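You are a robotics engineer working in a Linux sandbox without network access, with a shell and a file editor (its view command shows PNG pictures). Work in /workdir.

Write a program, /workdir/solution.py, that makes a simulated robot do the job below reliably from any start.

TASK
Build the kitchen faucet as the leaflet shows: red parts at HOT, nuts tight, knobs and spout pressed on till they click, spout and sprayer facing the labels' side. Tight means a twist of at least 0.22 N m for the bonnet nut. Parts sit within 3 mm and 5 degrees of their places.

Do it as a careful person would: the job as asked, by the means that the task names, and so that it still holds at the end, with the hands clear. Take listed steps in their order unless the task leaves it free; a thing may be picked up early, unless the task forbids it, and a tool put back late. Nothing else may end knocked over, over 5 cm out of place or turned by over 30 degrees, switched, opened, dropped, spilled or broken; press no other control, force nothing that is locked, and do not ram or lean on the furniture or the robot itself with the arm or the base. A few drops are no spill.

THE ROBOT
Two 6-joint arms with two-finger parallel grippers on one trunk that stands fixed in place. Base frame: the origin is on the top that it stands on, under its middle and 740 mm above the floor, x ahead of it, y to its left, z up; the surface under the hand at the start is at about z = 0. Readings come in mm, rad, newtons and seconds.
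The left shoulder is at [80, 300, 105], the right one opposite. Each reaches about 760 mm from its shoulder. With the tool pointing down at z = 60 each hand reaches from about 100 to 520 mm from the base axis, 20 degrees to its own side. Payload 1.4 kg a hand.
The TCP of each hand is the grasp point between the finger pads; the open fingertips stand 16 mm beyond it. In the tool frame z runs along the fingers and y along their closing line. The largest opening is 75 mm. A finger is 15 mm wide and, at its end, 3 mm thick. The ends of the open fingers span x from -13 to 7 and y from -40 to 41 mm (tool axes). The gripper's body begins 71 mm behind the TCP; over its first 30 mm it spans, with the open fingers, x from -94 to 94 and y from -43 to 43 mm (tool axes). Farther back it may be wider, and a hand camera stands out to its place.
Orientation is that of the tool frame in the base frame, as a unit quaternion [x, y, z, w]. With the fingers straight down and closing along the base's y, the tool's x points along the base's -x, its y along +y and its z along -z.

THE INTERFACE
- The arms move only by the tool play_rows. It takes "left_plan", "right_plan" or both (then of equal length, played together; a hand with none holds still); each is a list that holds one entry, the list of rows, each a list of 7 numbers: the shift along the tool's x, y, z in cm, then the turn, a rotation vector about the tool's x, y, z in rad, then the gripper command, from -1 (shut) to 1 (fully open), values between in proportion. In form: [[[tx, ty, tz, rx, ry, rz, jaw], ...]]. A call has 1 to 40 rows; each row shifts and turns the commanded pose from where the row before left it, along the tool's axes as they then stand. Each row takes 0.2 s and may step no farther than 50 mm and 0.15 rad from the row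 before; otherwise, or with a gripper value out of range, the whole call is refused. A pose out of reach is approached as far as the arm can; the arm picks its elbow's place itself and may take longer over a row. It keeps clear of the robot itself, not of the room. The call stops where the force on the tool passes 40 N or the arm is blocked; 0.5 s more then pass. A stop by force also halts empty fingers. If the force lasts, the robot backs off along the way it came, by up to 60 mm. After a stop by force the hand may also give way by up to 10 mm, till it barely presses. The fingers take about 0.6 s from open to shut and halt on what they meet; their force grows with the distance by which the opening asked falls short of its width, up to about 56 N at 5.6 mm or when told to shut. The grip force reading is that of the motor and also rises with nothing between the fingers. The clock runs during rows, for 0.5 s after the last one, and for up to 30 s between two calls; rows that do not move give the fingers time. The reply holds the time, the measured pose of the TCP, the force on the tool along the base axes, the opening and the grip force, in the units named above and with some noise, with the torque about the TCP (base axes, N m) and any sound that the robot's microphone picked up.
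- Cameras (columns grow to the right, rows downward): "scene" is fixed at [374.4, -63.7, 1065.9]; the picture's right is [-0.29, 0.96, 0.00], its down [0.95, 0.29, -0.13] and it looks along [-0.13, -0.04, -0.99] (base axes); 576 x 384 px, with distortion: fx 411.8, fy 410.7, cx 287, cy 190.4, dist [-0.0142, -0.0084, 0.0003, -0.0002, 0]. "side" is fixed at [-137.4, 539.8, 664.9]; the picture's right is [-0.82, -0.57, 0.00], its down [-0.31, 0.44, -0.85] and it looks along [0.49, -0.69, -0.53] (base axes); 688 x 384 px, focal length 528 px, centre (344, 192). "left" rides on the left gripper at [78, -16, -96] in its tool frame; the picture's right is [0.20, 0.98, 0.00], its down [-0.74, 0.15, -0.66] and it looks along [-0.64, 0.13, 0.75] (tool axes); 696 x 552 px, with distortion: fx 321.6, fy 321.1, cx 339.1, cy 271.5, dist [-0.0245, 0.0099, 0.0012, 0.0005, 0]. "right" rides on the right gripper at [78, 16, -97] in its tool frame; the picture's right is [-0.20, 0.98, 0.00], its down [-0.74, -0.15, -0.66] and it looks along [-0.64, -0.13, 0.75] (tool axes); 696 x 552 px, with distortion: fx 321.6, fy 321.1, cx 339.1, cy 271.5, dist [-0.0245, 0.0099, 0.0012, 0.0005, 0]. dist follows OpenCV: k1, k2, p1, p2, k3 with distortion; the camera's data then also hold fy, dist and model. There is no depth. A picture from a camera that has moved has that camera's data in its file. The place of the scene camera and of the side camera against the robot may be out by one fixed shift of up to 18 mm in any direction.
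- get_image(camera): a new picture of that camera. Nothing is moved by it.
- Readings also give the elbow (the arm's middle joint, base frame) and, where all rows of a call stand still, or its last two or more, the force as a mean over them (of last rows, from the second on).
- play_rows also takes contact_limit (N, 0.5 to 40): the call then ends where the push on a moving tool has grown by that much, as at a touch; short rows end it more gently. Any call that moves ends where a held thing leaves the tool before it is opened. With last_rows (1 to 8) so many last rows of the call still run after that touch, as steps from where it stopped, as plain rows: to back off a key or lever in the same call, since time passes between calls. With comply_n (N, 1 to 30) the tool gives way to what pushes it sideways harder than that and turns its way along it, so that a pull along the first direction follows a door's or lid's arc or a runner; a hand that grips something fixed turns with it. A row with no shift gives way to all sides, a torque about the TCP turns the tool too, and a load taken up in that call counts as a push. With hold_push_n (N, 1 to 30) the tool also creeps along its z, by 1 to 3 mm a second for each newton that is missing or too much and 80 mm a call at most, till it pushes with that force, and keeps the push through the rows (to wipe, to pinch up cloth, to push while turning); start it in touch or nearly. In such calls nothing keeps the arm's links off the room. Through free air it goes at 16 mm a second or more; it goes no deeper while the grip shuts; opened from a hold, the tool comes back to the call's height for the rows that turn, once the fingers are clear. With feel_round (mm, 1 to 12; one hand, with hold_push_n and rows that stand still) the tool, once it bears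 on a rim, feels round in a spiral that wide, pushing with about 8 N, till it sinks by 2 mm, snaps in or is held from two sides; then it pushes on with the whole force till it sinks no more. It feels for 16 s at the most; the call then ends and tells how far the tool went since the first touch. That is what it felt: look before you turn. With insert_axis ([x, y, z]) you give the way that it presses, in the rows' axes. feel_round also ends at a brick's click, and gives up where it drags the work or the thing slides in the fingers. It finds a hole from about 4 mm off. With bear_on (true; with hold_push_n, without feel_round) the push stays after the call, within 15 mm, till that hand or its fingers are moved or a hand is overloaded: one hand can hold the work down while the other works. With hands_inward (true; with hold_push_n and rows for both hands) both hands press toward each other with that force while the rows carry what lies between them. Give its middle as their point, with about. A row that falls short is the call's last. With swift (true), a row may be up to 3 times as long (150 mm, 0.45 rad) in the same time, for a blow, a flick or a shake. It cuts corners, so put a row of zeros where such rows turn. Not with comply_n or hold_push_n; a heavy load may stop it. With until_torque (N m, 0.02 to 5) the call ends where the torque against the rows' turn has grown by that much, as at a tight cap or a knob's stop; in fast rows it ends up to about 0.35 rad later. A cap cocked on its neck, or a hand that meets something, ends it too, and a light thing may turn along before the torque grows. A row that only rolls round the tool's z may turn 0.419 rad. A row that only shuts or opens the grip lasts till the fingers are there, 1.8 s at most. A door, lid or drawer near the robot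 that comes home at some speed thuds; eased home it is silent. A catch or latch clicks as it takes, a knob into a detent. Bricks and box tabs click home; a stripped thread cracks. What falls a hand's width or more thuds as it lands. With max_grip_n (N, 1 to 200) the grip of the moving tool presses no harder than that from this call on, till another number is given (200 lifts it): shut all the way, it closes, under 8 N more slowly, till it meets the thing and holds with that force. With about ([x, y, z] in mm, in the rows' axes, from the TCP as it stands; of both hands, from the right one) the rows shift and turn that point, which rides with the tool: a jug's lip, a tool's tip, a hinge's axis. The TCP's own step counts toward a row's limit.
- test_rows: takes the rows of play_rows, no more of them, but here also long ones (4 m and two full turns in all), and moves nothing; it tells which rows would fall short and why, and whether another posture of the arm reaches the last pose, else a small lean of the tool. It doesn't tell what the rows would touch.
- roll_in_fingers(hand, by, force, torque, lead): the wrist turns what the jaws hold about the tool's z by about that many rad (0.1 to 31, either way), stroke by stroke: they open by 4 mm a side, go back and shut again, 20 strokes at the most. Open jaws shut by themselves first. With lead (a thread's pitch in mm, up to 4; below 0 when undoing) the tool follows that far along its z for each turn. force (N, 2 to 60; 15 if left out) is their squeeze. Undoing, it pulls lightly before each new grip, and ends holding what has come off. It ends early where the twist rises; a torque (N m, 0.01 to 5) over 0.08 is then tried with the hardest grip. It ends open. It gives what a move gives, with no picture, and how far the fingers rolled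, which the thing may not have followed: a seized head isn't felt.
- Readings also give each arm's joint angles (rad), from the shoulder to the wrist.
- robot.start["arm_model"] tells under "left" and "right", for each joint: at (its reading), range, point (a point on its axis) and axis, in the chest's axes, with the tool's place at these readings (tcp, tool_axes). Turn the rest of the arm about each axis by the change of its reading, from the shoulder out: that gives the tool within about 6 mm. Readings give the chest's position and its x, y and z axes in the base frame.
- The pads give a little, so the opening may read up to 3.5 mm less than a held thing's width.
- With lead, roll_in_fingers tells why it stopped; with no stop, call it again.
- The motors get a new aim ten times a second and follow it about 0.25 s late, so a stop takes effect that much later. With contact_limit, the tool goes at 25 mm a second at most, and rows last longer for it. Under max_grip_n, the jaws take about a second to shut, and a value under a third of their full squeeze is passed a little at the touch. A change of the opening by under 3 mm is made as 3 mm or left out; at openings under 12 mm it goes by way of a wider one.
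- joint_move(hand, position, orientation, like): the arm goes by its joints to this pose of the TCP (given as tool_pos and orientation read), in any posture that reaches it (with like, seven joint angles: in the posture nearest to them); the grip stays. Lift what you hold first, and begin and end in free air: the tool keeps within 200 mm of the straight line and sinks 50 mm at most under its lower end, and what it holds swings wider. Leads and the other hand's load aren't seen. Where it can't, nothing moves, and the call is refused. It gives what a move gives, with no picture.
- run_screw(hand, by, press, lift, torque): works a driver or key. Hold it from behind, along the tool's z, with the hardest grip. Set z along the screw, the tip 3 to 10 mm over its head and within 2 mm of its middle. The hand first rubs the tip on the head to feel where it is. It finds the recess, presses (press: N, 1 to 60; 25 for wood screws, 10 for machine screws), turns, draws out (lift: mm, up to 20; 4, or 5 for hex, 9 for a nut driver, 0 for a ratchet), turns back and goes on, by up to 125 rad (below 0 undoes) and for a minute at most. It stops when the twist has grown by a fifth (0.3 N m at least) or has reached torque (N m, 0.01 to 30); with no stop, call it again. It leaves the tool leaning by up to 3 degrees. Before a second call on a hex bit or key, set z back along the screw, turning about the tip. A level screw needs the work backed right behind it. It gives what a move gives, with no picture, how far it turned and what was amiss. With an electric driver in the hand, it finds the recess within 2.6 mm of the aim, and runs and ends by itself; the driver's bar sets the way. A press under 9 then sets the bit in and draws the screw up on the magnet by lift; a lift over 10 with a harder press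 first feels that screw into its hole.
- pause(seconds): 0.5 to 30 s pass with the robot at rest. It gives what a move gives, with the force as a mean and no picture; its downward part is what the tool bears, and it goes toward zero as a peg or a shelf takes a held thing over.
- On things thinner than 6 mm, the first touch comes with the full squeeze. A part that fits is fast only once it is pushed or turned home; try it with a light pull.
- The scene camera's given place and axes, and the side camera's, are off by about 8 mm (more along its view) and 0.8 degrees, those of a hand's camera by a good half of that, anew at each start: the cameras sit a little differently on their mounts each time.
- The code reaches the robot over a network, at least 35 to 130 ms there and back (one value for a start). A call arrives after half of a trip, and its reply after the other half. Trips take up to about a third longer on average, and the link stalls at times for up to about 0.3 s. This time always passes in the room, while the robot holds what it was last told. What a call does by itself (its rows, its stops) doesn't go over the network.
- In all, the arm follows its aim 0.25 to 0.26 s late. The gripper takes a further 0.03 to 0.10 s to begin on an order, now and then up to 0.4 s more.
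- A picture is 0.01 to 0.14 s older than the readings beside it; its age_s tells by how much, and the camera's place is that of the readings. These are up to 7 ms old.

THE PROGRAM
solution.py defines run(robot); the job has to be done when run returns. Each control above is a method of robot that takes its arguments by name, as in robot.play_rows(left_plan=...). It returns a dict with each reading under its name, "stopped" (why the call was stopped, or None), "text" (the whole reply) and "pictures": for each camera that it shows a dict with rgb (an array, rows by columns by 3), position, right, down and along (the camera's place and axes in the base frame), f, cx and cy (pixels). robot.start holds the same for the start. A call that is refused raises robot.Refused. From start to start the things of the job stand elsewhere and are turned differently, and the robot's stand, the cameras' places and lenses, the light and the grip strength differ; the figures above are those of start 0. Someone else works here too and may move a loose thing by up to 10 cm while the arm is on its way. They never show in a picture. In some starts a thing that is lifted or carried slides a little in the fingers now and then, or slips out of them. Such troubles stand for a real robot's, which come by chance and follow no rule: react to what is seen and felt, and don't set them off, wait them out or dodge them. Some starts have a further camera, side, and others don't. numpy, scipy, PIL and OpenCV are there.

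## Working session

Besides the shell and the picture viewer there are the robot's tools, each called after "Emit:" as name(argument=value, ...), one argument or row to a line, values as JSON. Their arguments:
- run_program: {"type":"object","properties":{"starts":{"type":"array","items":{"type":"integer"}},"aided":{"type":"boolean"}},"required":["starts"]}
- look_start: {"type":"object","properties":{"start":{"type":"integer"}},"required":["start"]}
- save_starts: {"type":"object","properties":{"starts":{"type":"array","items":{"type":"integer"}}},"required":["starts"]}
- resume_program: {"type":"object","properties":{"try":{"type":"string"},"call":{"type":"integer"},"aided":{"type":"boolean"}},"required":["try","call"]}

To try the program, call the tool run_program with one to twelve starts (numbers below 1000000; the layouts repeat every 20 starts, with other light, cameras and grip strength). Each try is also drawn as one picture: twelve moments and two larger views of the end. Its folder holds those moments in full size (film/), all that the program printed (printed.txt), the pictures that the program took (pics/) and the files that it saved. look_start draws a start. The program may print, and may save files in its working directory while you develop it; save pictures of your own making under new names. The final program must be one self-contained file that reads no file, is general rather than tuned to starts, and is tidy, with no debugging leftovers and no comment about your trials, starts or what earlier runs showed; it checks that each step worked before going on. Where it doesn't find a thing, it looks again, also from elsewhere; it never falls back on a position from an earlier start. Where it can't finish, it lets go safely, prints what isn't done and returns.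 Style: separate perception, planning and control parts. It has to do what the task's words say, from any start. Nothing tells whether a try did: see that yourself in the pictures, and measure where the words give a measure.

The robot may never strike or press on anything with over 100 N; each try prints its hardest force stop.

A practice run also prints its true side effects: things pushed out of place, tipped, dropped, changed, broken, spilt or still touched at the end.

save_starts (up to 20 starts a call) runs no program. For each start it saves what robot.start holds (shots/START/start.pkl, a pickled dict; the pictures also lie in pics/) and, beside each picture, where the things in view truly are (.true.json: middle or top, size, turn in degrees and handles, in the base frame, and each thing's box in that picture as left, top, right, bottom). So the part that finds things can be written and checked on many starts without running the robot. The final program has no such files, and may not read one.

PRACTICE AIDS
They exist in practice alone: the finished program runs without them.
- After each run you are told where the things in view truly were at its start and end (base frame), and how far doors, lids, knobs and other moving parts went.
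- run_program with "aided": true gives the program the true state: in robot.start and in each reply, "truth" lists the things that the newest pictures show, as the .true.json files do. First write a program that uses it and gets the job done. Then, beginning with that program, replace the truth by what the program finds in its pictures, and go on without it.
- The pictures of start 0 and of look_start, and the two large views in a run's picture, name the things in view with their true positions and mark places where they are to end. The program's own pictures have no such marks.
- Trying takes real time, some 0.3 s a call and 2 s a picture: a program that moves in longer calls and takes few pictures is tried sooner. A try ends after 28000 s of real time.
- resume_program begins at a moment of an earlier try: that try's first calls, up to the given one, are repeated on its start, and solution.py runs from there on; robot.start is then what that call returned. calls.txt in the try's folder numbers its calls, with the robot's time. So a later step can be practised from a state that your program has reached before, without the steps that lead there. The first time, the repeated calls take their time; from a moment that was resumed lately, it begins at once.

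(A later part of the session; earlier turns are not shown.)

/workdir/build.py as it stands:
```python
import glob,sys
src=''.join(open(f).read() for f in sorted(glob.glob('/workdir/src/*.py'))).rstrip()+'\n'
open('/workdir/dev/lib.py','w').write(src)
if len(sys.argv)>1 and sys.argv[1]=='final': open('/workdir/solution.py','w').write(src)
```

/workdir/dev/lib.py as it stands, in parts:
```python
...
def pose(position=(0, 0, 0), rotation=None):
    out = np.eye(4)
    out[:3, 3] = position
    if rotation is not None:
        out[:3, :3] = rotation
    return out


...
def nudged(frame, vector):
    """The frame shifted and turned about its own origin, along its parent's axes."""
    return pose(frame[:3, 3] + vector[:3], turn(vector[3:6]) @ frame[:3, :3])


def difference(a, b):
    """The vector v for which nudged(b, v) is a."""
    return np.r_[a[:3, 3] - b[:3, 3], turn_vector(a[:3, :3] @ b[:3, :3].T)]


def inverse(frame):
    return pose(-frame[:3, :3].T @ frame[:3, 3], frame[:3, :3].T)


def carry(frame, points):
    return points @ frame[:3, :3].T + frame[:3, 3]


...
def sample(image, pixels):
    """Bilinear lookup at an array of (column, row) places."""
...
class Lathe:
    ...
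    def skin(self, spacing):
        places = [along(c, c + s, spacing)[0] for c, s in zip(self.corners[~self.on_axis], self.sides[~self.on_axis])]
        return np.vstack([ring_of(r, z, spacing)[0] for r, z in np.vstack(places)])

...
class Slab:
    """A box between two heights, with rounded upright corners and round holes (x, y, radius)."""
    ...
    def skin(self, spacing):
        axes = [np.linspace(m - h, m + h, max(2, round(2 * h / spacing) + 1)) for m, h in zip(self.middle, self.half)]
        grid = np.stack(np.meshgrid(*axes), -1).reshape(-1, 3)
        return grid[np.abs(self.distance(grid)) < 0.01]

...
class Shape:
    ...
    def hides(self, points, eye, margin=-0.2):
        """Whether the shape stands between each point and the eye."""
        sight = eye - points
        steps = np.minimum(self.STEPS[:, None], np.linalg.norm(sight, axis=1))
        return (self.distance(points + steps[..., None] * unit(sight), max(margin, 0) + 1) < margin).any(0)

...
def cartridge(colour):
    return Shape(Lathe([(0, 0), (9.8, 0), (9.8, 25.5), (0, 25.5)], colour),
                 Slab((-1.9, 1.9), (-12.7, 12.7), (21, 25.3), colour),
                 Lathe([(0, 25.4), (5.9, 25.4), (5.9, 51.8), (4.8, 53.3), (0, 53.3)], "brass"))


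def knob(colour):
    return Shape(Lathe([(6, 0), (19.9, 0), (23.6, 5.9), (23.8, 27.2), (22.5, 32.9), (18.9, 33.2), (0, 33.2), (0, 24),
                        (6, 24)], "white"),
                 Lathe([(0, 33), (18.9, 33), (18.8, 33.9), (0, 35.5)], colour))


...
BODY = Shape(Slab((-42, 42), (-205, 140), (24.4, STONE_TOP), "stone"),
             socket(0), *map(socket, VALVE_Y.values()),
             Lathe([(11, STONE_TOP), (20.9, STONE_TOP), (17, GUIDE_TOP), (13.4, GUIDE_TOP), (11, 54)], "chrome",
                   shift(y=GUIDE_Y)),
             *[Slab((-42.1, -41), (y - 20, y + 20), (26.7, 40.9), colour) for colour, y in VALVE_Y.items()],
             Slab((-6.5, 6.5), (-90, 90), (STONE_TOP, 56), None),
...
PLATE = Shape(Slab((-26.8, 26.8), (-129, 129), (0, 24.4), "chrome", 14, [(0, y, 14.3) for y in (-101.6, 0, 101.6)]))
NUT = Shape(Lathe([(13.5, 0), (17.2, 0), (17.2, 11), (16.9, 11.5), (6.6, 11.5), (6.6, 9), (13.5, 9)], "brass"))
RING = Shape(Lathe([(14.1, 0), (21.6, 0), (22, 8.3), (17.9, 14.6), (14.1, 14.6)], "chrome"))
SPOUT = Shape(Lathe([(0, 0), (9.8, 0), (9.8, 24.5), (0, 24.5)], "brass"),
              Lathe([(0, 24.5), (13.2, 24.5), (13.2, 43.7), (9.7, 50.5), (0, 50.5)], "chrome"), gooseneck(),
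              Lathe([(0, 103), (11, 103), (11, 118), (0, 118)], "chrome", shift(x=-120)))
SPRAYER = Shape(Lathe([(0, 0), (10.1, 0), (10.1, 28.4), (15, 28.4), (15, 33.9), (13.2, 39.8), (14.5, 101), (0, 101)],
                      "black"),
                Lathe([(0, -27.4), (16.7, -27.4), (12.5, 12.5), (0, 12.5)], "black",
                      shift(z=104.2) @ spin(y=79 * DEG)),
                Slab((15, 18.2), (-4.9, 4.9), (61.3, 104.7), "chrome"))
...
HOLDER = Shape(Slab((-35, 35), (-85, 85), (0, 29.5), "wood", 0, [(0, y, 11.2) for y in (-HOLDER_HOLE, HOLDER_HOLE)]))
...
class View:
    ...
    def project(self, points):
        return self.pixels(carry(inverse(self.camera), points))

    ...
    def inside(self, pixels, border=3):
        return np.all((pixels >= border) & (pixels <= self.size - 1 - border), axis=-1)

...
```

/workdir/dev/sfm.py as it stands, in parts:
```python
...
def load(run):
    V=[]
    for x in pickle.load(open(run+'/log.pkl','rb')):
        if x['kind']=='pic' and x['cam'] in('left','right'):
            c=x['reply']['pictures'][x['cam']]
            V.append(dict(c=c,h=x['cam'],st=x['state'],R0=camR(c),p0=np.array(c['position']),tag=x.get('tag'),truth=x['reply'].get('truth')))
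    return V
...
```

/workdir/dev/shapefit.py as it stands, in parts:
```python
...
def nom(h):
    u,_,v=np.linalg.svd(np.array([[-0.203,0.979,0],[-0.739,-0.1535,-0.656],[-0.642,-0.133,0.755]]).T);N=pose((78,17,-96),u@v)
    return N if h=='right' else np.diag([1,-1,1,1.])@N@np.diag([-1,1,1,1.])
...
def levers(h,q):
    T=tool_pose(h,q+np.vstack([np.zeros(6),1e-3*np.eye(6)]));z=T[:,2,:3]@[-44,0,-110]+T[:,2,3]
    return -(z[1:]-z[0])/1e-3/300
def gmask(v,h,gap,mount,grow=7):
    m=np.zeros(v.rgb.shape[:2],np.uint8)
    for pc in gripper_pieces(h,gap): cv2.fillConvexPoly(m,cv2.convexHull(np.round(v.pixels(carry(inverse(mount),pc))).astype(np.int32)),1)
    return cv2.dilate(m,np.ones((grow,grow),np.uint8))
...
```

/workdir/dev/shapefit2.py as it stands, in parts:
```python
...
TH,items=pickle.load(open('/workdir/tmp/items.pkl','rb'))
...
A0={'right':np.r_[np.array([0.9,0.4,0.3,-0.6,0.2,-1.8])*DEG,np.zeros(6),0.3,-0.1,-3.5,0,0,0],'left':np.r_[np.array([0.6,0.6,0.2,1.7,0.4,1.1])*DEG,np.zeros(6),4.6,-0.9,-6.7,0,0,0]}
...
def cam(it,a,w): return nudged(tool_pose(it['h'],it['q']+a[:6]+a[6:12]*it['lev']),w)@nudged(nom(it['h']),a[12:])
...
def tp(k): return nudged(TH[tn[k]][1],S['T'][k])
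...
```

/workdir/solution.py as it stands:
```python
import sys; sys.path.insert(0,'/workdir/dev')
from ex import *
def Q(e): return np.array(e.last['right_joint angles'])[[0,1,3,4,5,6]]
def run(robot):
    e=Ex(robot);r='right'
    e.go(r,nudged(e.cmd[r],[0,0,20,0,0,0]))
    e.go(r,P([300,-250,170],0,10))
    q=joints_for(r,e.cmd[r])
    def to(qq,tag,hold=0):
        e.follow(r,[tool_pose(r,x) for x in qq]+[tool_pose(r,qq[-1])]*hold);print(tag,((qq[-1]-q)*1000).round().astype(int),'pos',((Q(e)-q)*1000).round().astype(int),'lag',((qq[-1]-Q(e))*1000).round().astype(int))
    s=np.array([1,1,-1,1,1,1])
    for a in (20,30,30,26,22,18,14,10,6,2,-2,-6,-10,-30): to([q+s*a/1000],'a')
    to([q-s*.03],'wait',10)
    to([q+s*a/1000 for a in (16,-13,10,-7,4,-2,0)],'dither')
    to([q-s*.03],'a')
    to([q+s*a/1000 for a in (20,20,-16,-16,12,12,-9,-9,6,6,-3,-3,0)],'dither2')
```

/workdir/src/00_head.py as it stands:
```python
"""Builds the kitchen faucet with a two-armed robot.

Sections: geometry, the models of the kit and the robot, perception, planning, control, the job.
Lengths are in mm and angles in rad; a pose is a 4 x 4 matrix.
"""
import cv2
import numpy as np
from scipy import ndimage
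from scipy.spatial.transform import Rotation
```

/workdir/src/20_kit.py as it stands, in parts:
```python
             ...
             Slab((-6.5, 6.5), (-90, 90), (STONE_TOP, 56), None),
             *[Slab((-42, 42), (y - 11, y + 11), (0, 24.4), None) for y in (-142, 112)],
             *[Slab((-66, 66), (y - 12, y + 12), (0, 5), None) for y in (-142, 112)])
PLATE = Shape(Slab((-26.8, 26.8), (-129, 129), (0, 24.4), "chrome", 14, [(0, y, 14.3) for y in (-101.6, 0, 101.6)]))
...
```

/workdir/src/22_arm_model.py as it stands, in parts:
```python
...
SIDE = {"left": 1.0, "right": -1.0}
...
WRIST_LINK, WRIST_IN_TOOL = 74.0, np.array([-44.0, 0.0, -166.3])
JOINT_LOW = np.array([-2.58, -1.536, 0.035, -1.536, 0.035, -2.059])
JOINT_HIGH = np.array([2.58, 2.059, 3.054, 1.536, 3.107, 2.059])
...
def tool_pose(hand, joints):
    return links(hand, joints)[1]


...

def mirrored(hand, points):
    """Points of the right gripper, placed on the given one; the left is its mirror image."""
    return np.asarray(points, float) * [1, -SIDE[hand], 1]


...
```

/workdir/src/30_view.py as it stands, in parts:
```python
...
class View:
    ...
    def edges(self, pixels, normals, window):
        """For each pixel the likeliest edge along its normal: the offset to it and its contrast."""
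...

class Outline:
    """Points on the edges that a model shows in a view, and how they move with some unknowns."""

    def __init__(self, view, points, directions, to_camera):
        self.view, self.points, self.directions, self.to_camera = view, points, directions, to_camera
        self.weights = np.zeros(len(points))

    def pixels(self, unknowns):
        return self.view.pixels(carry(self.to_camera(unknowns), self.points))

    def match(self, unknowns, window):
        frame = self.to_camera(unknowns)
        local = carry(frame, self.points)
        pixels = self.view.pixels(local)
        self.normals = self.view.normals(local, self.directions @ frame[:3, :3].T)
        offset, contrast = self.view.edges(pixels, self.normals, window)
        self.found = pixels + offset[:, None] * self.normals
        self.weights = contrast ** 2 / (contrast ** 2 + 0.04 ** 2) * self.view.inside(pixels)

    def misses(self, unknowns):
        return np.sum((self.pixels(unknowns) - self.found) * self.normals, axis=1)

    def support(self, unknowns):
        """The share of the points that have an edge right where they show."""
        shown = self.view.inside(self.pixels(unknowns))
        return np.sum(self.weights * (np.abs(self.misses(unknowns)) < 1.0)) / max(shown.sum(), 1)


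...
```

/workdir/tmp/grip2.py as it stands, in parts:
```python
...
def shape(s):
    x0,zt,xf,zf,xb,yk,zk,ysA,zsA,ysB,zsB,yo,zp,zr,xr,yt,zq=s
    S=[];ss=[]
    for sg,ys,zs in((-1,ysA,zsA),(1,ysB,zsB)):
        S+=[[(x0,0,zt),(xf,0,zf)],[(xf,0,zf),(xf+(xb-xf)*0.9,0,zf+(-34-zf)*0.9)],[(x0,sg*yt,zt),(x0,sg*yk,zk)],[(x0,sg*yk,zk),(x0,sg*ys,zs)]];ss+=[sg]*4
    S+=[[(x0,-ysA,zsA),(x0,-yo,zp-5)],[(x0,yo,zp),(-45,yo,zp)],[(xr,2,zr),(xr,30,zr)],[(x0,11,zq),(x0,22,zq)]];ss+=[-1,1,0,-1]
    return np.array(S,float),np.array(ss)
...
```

View /workdir/tmp/a.png

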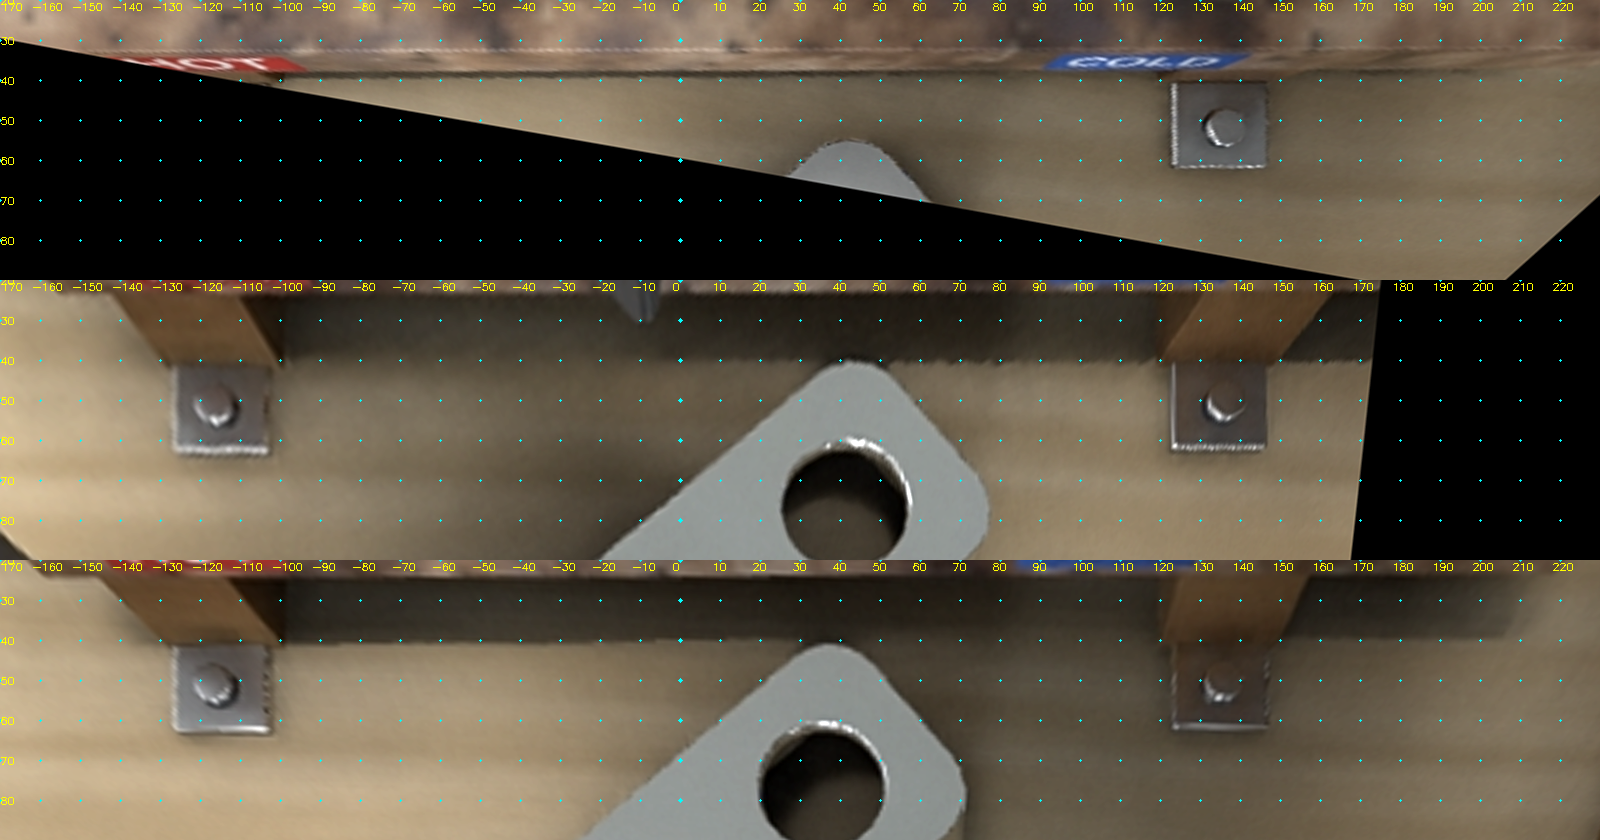

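```bash
cd /workdir; python3 - <<'E'
s=open('src/20_kit.py').read()
s=s.replace("Slab((-42, 42), (y - 11, y + 11), (0, 24.4), None) for y in (-142, 112)","Slab((-40, 40), (y - 15, y + 15), (0, 24.4), None) for y in (-135, 115)").replace("Slab((-66, 66), (y - 12, y + 12), (0, 5), None) for y in (-142, 112)","Slab((-62, 62), (y - 12, y + 12), (0, 5), None) for y in (-135, 115)")
open('src/20_kit.py','w').write(s)
s=open('src/30_view.py').read()
s=s[:s.index('\n\nclass Outline')]
open('src/30_view.py','w').write(s)
s=open('src/22_arm_model.py').read()
s=s.replace('''def mirrored(hand, points):''','''def levers(hand, joints):
    """How strongly the gripper's weight turns each joint, 1 being a lever of 300 mm."""
    tools = tool_pose(hand, joints + np.vstack([np.zeros(6), 1e-3 * np.eye(6)]))
    heights = tools[:, 2, :3] @ GRIPPER_MIDDLE + tools[:, 2, 3]
    return (heights[0] - heights[1:]) / 0.3


def camera_mount(hand):
    """Where the hand's camera is meant to sit on the tool."""
    axes = mirrored(hand, [(-0.203, 0.979, 0), (-0.739, -0.1535, -0.656), (-0.642, -0.133, 0.755)])
    u, _, v = np.linalg.svd(axes.T * [-SIDE[hand], 1, 1])
    return pose(mirrored(hand, (78, 17, -96)), u @ v)


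def mirrored(hand, points):''').replace('''JOINT_LOW =''','''GRIPPER_MIDDLE = np.array([-44.0, 0.0, -110.0])
JOINT_LOW =''',1)
open('src/22_arm_model.py','w').write(s)
E
cat > src/32_belief.py <<'E'


class Outline:
    """The edges that a thing shows in a view, and how they move with a filter's unknowns."""

    def __init__(self, view, points, directions, to_camera, unknowns, columns):
        self.view, self.points, self.directions, self.to_camera = view, points, directions, to_camera
        self.gains, frame = np.zeros((6, len(unknowns))), to_camera(unknowns)
        for column in columns:
            step = 1e-4 * (np.arange(len(unknowns)) == column)
            self.gains[:, column] = difference(to_camera(unknowns + step), frame) / 1e-4

    def place(self, unknowns, points=None):
        """The points' pixels, and how these move with a nudge of the thing in the camera's frame."""
        frame = self.to_camera(unknowns)
        local = carry(frame, self.points if points is None else points)
        depth = np.maximum(local[:, 2], 5.0)[:, None, None]
        slopes = np.concatenate([np.broadcast_to(np.eye(2), (len(local), 2, 2)), -local[:, :2, None] / depth], 2)
        slopes = slopes * self.view.focal[:, None] / depth
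        return self.view.pixels(local), np.concatenate([slopes, np.cross((local - frame[:3, 3])[:, None], slopes)], 2)

    def normals(self, unknowns):
        frame = self.to_camera(unknowns)
        return self.view.normals(carry(frame, self.points), self.directions @ frame[:3, :3].T)

    def match(self, unknowns, window):
        """For each point: how far its edge lies off, how a nudge changes that, and how far to trust it."""
        (pixels, slopes), normals = self.place(unknowns), self.normals(unknowns)
        offsets, contrast = self.view.edges(pixels, normals, window)
        trust = contrast ** 2 / (contrast ** 2 + 0.04 ** 2) * self.view.shows(pixels)
        return offsets, np.einsum("ni,nij->nj", normals, slopes), trust

    def support(self, unknowns):
        """The share of the points that have an edge right where they show."""
        offsets, _, trust = self.match(unknowns, 2)
        return np.sum(trust * (np.abs(offsets) < 0.9)) / max(self.view.shows(self.place(unknowns)[0]).sum(), 8)


class Belief:
    """A Kalman filter over named groups of unknowns."""
    PIXEL_NOISE = 1.5

    def __init__(self):
        self.slots, self.mean, self.covariance = {}, np.zeros(0), np.zeros((0, 0))

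    def restart(self, key, spread, mean=0.0):
        if key not in self.slots:
            self.slots[key] = slice(len(self.mean), len(self.mean) + len(spread))
            self.mean, self.covariance = np.pad(self.mean, (0, len(spread))), np.pad(self.covariance, (0, len(spread)))
        self.loosen(key, spread, keep=0.0)
        self.mean[self.slots[key]] = mean

    def loosen(self, key, spread, keep=1.0):
        """Keeps a share of a group's values and adds doubt to them."""
        slot, keep = self.slots[key], np.broadcast_to(keep, np.shape(spread))
        self.mean[slot] *= keep
        self.covariance[slot] *= keep[:, None]
        self.covariance[:, slot] *= keep
        self.covariance[slot, slot] += np.diag(np.square(spread))

    def columns(self, keys):
        return [k for key in keys for k in range(len(self.mean))[self.slots[key]]]

    def fit(self, outlines, windows, start=None):
        """The mean and covariance that the outlines' edges lead to; nothing is changed yet."""
        gains = np.vstack([outline.gains for outline in outlines])
        cross = self.covariance @ gains.T
        spread, unknowns = gains @ cross, self.mean if start is None else start
        for window in windows:
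            matches = [outline.match(unknowns, window) for outline in outlines]
            offsets, trust = (np.concatenate([match[k] for match in matches]) for k in (0, 2))
            slopes = block_diag(*[match[1] for match in matches])
            wanted = offsets + slopes @ gains @ (unknowns - self.mean)
            for scale in np.maximum(window * np.array([0.6, 0.4, 0.3, 0.2, 0.2]), 0.5):
                misses = wanted - slopes @ (gains @ (unknowns - self.mean))
                weighted = slopes.T * trust / (1 + (misses / scale) ** 2) ** 2 / self.PIXEL_NOISE ** 2
                told = weighted @ slopes
                share = np.linalg.inv(np.eye(len(told)) + told @ spread)
                unknowns = self.mean + cross @ share @ weighted @ wanted
        covariance = self.covariance - cross @ share @ told @ cross.T
        return unknowns, (covariance + covariance.T) / 2

    def guesses(self, outline, spots, count):
        """Searches the range of doubt, coarse to fine, for where the outline and its coloured spots fit best."""
        cross = self.covariance @ outline.gains.T
        sizes, axes = np.linalg.eigh(outline.gains @ cross)
        sizes = np.maximum(sizes, 1e-12)
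        few = np.linspace(0, len(outline.points) - 1, min(len(outline.points), 120)).astype(int)
        pixels, slopes = (a[few] for a in outline.place(self.mean))
        normals, root = outline.normals(self.mean)[few], axes * np.sqrt(sizes)
        _, reach, modes = np.linalg.svd(slopes.reshape(-1, 6) @ root / np.sqrt(len(few)), full_matrices=False)
        nudges = root @ modes.T
        spots = {colour: outline.place(self.mean, points) for colour, points in spots.items()}

        def merits(cells, step):
            total = outline.view.contrast(pixels + np.einsum("nij,cj->cni", slopes @ nudges, cells), normals, step).mean(1)
            for colour, (places, moves) in spots.items():
                places = places + np.einsum("nij,cj->cni", moves @ nudges, cells)
                total += outline.view.likeness(colour, places, step).mean(1) / len(spots)
            return total - 0.004 * np.sum(cells ** 2, 1)

        step = 1.5
        while np.prod(2 * np.floor(3.2 * reach / step) + 1) > 6000:
            step *= 1.25
        cells = lattice([np.arange(-n, n + 1) for n in np.floor(3.2 * reach / step)]) * step / reach
        cells = cells[np.linalg.norm(cells, axis=1) < 4]
        while True:
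            cells = spread_out(cells, merits(cells, step), step / reach, 3 * count)
            if step < 2:
                break
            step /= 2
            around = lattice([(-1, 0, 1) if 2.5 * r > step else (0,) for r in reach]) * step / reach
            cells = (cells[:, None] + around[np.count_nonzero(around, axis=1) <= 3]).reshape(-1, 6)
        return [self.mean + cross @ (axes / sizes) @ axes.T @ nudges @ cell for cell in cells[:count]]


def lattice(axes):
    return np.stack(np.meshgrid(*axes, indexing="ij"), -1).reshape(-1, len(axes))


def spread_out(cells, merits, apart, count):
    """The best cells, none of them a close neighbour of a better one."""
    chosen, merits = [], merits.copy()
    while len(chosen) < count and np.isfinite(merits.max()):
        chosen.append(cells[merits.argmax()])
        merits[np.all(np.abs(cells - chosen[-1]) < 1.01 * apart, 1)] = -np.inf
    return np.array(chosen)
E
sed -i 's/^from scipy import ndimage/from scipy import ndimage\nfrom scipy.linalg import block_diag/' src/00_head.py
python3 - <<'E'
import json,glob,cv2,numpy as np,pickle
# colour statistics at the middles of things' boxes, relative to the table
st={}
for s in range(60):
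    im=cv2.imread(f'/workdir/shots/{s}/pics/000_scene.png')[...,::-1].astype(float);t=json.load(open(f'/workdir/shots/{s}/pics/000_scene.true.json'))
    t=t if isinstance(t,list) else t['things']
    lg=np.log(im+8);u=lg[...,0]-lg[...,1];v=lg[...,1]-lg[...,2];m=(im.mean(2)>70)&(v>.15)&(v<.6)&(u>0)&(u<.4)
    st.setdefault('table',[]).append([np.median(u[m]),np.median(v[m]),np.median(lg[...,1][m])])
    for h in('left','right'):
        i2=cv2.imread(f'/workdir/shots/{s}/pics/000_{h}.png')[...,::-1].astype(float);l2=np.log(i2+8);u2=l2[...,0]-l2[...,1];v2=l2[...,1]-l2[...,2];m=(i2.mean(2)>50)&(v2>.17)&(v2<.6)&(u2>0)&(u2<.3)
        st.setdefault('table '+h,[]).append([np.median(u2[m]),np.median(v2[m]),np.median(l2[...,1][m])])
        st.setdefault('finger '+h,[]).append([np.median(a[470:540,250:450]) for a in (u2,v2,l2[...,1])])
    for x in t:
        if 'knob' in x['name'] or 'holder' in x['name'] or 'nut' in x['name'] or 'spray' in x['name']:
            b=x['box'];c=int(round((b[0]+b[2])/2+(4 if 'nut' in x['name'] else 0)));r=int(round((b[1]+b[3])/2))
            if 0<r<384 and 0<c<576: st.setdefault(x['name'],[]).append(np.array([u[r,c],v[r,c],lg[r,c,1]])-st['table'][-1])
np.set_printoptions(precision=2,suppress=True)
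for k,v in st.items(): print(k,len(v),*np.percentile(v,[3,25,50,75,97],axis=0).T)
E
```

```text
Traceback (most recent call last):
  File "<stdin>", line 15, in <module>
KeyError: 'box'
```

```bash
cd /workdir; ls -la src; cat > tmp/colstat.py <<'E'
import json,glob,cv2,numpy as np,pickle
st={}
for s in range(60):
    im=cv2.imread(f'/workdir/shots/{s}/pics/000_scene.png')[...,::-1].astype(float);t=json.load(open(f'/workdir/shots/{s}/pics/000_scene.true.json'))
    t=t if isinstance(t,list) else t['things']
    lg=np.log(im+8);u=lg[...,0]-lg[...,1];v=lg[...,1]-lg[...,2];m=(im.mean(2)>70)&(v>.15)&(v<.6)&(u>0)&(u<.4)
    st.setdefault('table',[]).append([np.median(u[m]),np.median(v[m]),np.median(lg[...,1][m])])
    for h in('left','right'):
        i2=cv2.imread(f'/workdir/shots/{s}/pics/000_{h}.png')[...,::-1].astype(float);l2=np.log(i2+8);u2=l2[...,0]-l2[...,1];v2=l2[...,1]-l2[...,2];m=(i2.mean(2)>50)&(v2>.17)&(v2<.6)&(u2>0)&(u2<.3)
        st.setdefault('table '+h,[]).append([np.median(u2[m]),np.median(v2[m]),np.median(l2[...,1][m])])
        st.setdefault('finger '+h,[]).append([np.median(a[470:540,250:450]) for a in (u2,v2,l2[...,1])])
    for x in t:
        if 'box' in x and ('knob' in x['name'] or 'holder' in x['name'] or 'nut' in x['name'] or 'spray' in x['name']):
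            b=x['box'];c=int(round((b[0]+b[2])/2+(4 if 'nut' in x['name'] else 0)));r=int(round((b[1]+b[3])/2))
            if 0<r<384 and 0<c<576: st.setdefault(x['name'],[]).append(np.array([u[r,c],v[r,c],lg[r,c,1]])-st['table'][-1])
np.set_printoptions(precision=2,suppress=True)
for k,v in st.items(): print(k,len(v),*np.nanpercentile(v,[3,25,50,75,97],axis=0).T)
E
python3 tmp/colstat.py
```

```text
total 52
drwxr-xr-x 2 agent agent 4096 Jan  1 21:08 .
drwxr-xr-x 9 agent agent 4096 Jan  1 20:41 ..
-rw-r--r-- 1 agent agent  356 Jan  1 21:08 00_head.py
-rw-r--r-- 1 agent agent 2453 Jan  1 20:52 10_geometry.py
-rw-r--r-- 1 agent agent 9738 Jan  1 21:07 15_solids.py
-rw-r--r-- 1 agent agent 3081 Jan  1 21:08 20_kit.py
-rw-r--r-- 1 agent agent 5700 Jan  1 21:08 22_arm_model.py
-rw-r--r-- 1 agent agent 4017 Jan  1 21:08 30_view.py
-rw-r--r-- 1 agent agent 6860 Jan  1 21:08 32_belief.py
table 60 [0.13 0.17 0.19 0.21 0.25] [0.22 0.24 0.26 0.28 0.32] [4.61 4.69 4.76 4.82 4.93]
table left 60 [0.13 0.17 0.2  0.22 0.25] [0.22 0.26 0.28 0.3  0.33] [4.47 4.59 4.63 4.7  4.83]
finger left 60 [-0.02  0.04  0.06  0.09  0.12] [-0.03  0.    0.04  0.06  0.1 ] [3.63 3.74 3.83 3.91 4.03]
table right 60 [0.13 0.18 0.2  0.22 0.24] [0.21 0.24 0.26 0.29 0.31] [4.25 4.36 4.44 4.52 4.67]
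finger right 60 [-0.02  0.02  0.04  0.06  0.08] [-0.04  0.    0.02  0.04  0.07] [3.45 3.66 3.78 3.89 4.07]
side sprayer 56 [-0.21 -0.15 -0.13 -0.08  0.  ] [-0.32 -0.27 -0.23 -0.18 -0.07] [-1.85 -1.42 -1.21 -0.91 -0.73]
bonnet nut 120 [-0.2  -0.09  0.07  0.11  0.14] [-0.07  0.36  0.56  0.68  0.8 ] [-0.25  0.26  0.45  0.66  0.84]
red knob 60 [0.52 0.75 0.82 0.89 0.93] [-0.17 -0.13 -0.12 -0.11 -0.06] [-0.91 -0.77 -0.71 -0.63 -0.25]
blue knob 60 [-0.62 -0.53 -0.49 -0.43 -0.31] [-0.74 -0.72 -0.7  -0.65 -0.57] [-0.84 -0.62 -0.48 -0.36 -0.12]
parts holder 58 [-0.13  0.05  0.13  0.15  0.18] [-0.25  0.07  0.14  0.17  0.25] [-1.47 -0.75 -0.64 -0.5  -0.35]
```

```bash
cd /workdir; python3 build.py; cat > tmp/colstat2.py <<'E'
import sys;sys.path.insert(0,'/workdir/dev')
from shapefit2 import *
SH=dict(body=BODY,plate=PLATE,rc=cartridge('red'),bc=cartridge('blue'),ring=RING,sprayer=SPRAYER,n1=NUT,n2=NUT,rk=knob('red'),bk=knob('blue'),spout=SPOUT,holder=HOLDER)
D={}
for j,it in enumerate(items[:58:2]):
    j*=2;v=it['v'];v.camera=cam(it,S['A'][it['h']],S['W'][j]);eye=v.camera[:3,3];m=gmask(v,it['h'],it['gap'],nudged(nom(it['h']),A0[it['h']][12:]),15)
    lg=np.log(v.rgb+8);F=np.stack([lg[...,0]-lg[...,1],lg[...,1]-lg[...,2],lg[...,1]],-1)
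    def add(name,w):
        px=v.project(w);k=v.inside(px)&(carry(inverse(v.camera),w)[:,2]>20)&(np.linalg.norm(w-eye,axis=1)<450);k[k]=sample(m,px[k])==0
        for k2,n2 in enumerate(tn):
            if k.any(): I=inverse(tp(k2));k[k]=~SH[n2].hides(carry(I,w[k]),carry(I,eye),-.2 if n2==name[0] else 3)
        if k.any(): D.setdefault(name,[]).append(sample(F,px[k]))
    for k,n in enumerate(tn):
        if n in it['gone']: continue
        for c in {s.colour for s in SH[n].solids}-{None}: add((n,c),carry(tp(k),SH[n].skin(5,c)))
    add(('t','table'),lattice([np.arange(120,500,10),np.arange(-500,130,10),[0]]).astype(float))
for k,v in sorted(D.items()): v=np.vstack(v);print(k,len(v),*np.percentile(v,[5,25,50,75,95],axis=0).T)
E
python3 tmp/colstat2.py
```

```text
('bc', 'blue') 651 [-0.39 -0.23 -0.08  0.01  0.07] [-0.53 -0.42 -0.24 -0.08  0.09] [3.59 3.89 4.11 4.32 4.61]
('bc', 'brass') 471 [0.09 0.17 0.22 0.27 0.34] [0.06 0.4  0.68 1.02 1.25] [3.9  4.19 4.36 4.61 4.91]
('bk', 'blue') 1210 [-0.5  -0.46 -0.37 -0.18 -0.07] [-0.55 -0.53 -0.49 -0.29 -0.12] [3.95 4.34 4.41 4.6  5.  ]
('bk', 'white') 1897 [-0.04 -0.    0.03  0.06  0.09] [-0.05  0.02  0.06  0.11  0.17] [4.24 4.54 4.75 5.   5.23]
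('body', 'blue') 445 [-0.19 -0.13 -0.08 -0.02  0.09] [-0.36 -0.29 -0.24 -0.19 -0.05] [3.96 4.1  4.24 4.53 4.82]
('body', 'brass') 5529 [0.17 0.22 0.27 0.36 0.64] [0.35 0.61 0.84 1.04 1.27] [2.82 3.77 4.09 4.37 4.7 ]
('body', 'chrome') 974 [-0.03 -0.01  0.09  0.16  0.19] [-0.04  0.    0.07  0.16  0.2 ] [3.44 3.98 4.2  4.54 4.82]
('body', 'red') 515 [0.15 0.3  0.44 0.62 0.85] [0.02 0.06 0.11 0.15 0.19] [3.81 4.   4.2  4.46 4.82]
('body', 'stone') 17937 [0.09 0.14 0.16 0.19 0.23] [0.04 0.12 0.16 0.18 0.23] [3.71 4.04 4.24 4.43 4.68]
('holder', 'wood') 2719 [0.14 0.23 0.25 0.27 0.31] [0.23 0.32 0.36 0.39 0.45] [3.76 3.96 4.22 4.37 4.52]
('n1', 'brass') 520 [0.16 0.2  0.23 0.27 0.34] [0.4  0.59 0.8  1.   1.25] [3.94 4.25 4.61 4.84 5.14]
('n2', 'brass') 599 [0.14 0.18 0.22 0.28 0.35] [0.36 0.47 0.7  1.   1.33] [4.02 4.25 4.49 4.72 5.11]
('plate', 'chrome') 3912 [-0.04 -0.02  0.    0.1   0.12] [-0.04 -0.    0.02  0.19  0.23] [4.26 4.44 4.55 4.68 5.08]
('rc', 'brass') 33 [0.14 0.21 0.27 0.33 0.68] [0.39 0.56 0.77 0.98 1.28] [3.95 4.42 4.5  4.54 5.03]
('rc', 'red') 47 [0.21 0.3  0.53 0.78 0.9 ] [0.09 0.16 0.21 0.23 0.25] [3.52 3.7  4.08 4.4  4.7 ]
('ring', 'chrome') 572 [-0.03  0.03  0.09  0.11  0.12] [-0.01  0.07  0.19  0.21  0.24] [3.87 4.19 4.34 4.42 4.57]
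('rk', 'red') 1035 [0.25 0.58 0.86 0.98 1.03] [0.03 0.05 0.07 0.09 0.1 ] [3.58 3.73 3.88 4.11 4.6 ]
('rk', 'white') 565 [0.   0.02 0.05 0.08 0.32] [0.02 0.04 0.06 0.11 0.16] [4.2  4.46 4.65 4.86 5.1 ]
('spout', 'chrome') 2136 [-0.03 -0.01  0.04  0.1   0.19] [-0.03  0.01  0.07  0.17  0.27] [4.11 4.31 4.46 4.66 4.88]
('sprayer', 'black') 2069 [-0.04 -0.02 -0.    0.04  0.1 ] [-0.05 -0.02  0.01  0.08  0.19] [3.28 3.61 3.76 4.   4.36]
('sprayer', 'chrome') 257 [-0.03  0.    0.04  0.08  0.13] [-0.02  0.02  0.05  0.1   0.17] [3.66 4.08 4.27 4.41 4.62]
('t', 'table') 10794 [0.08 0.1  0.1  0.11 0.12] [0.17 0.19 0.2  0.21 0.23] [4.22 4.48 4.69 4.87 5.01]
```

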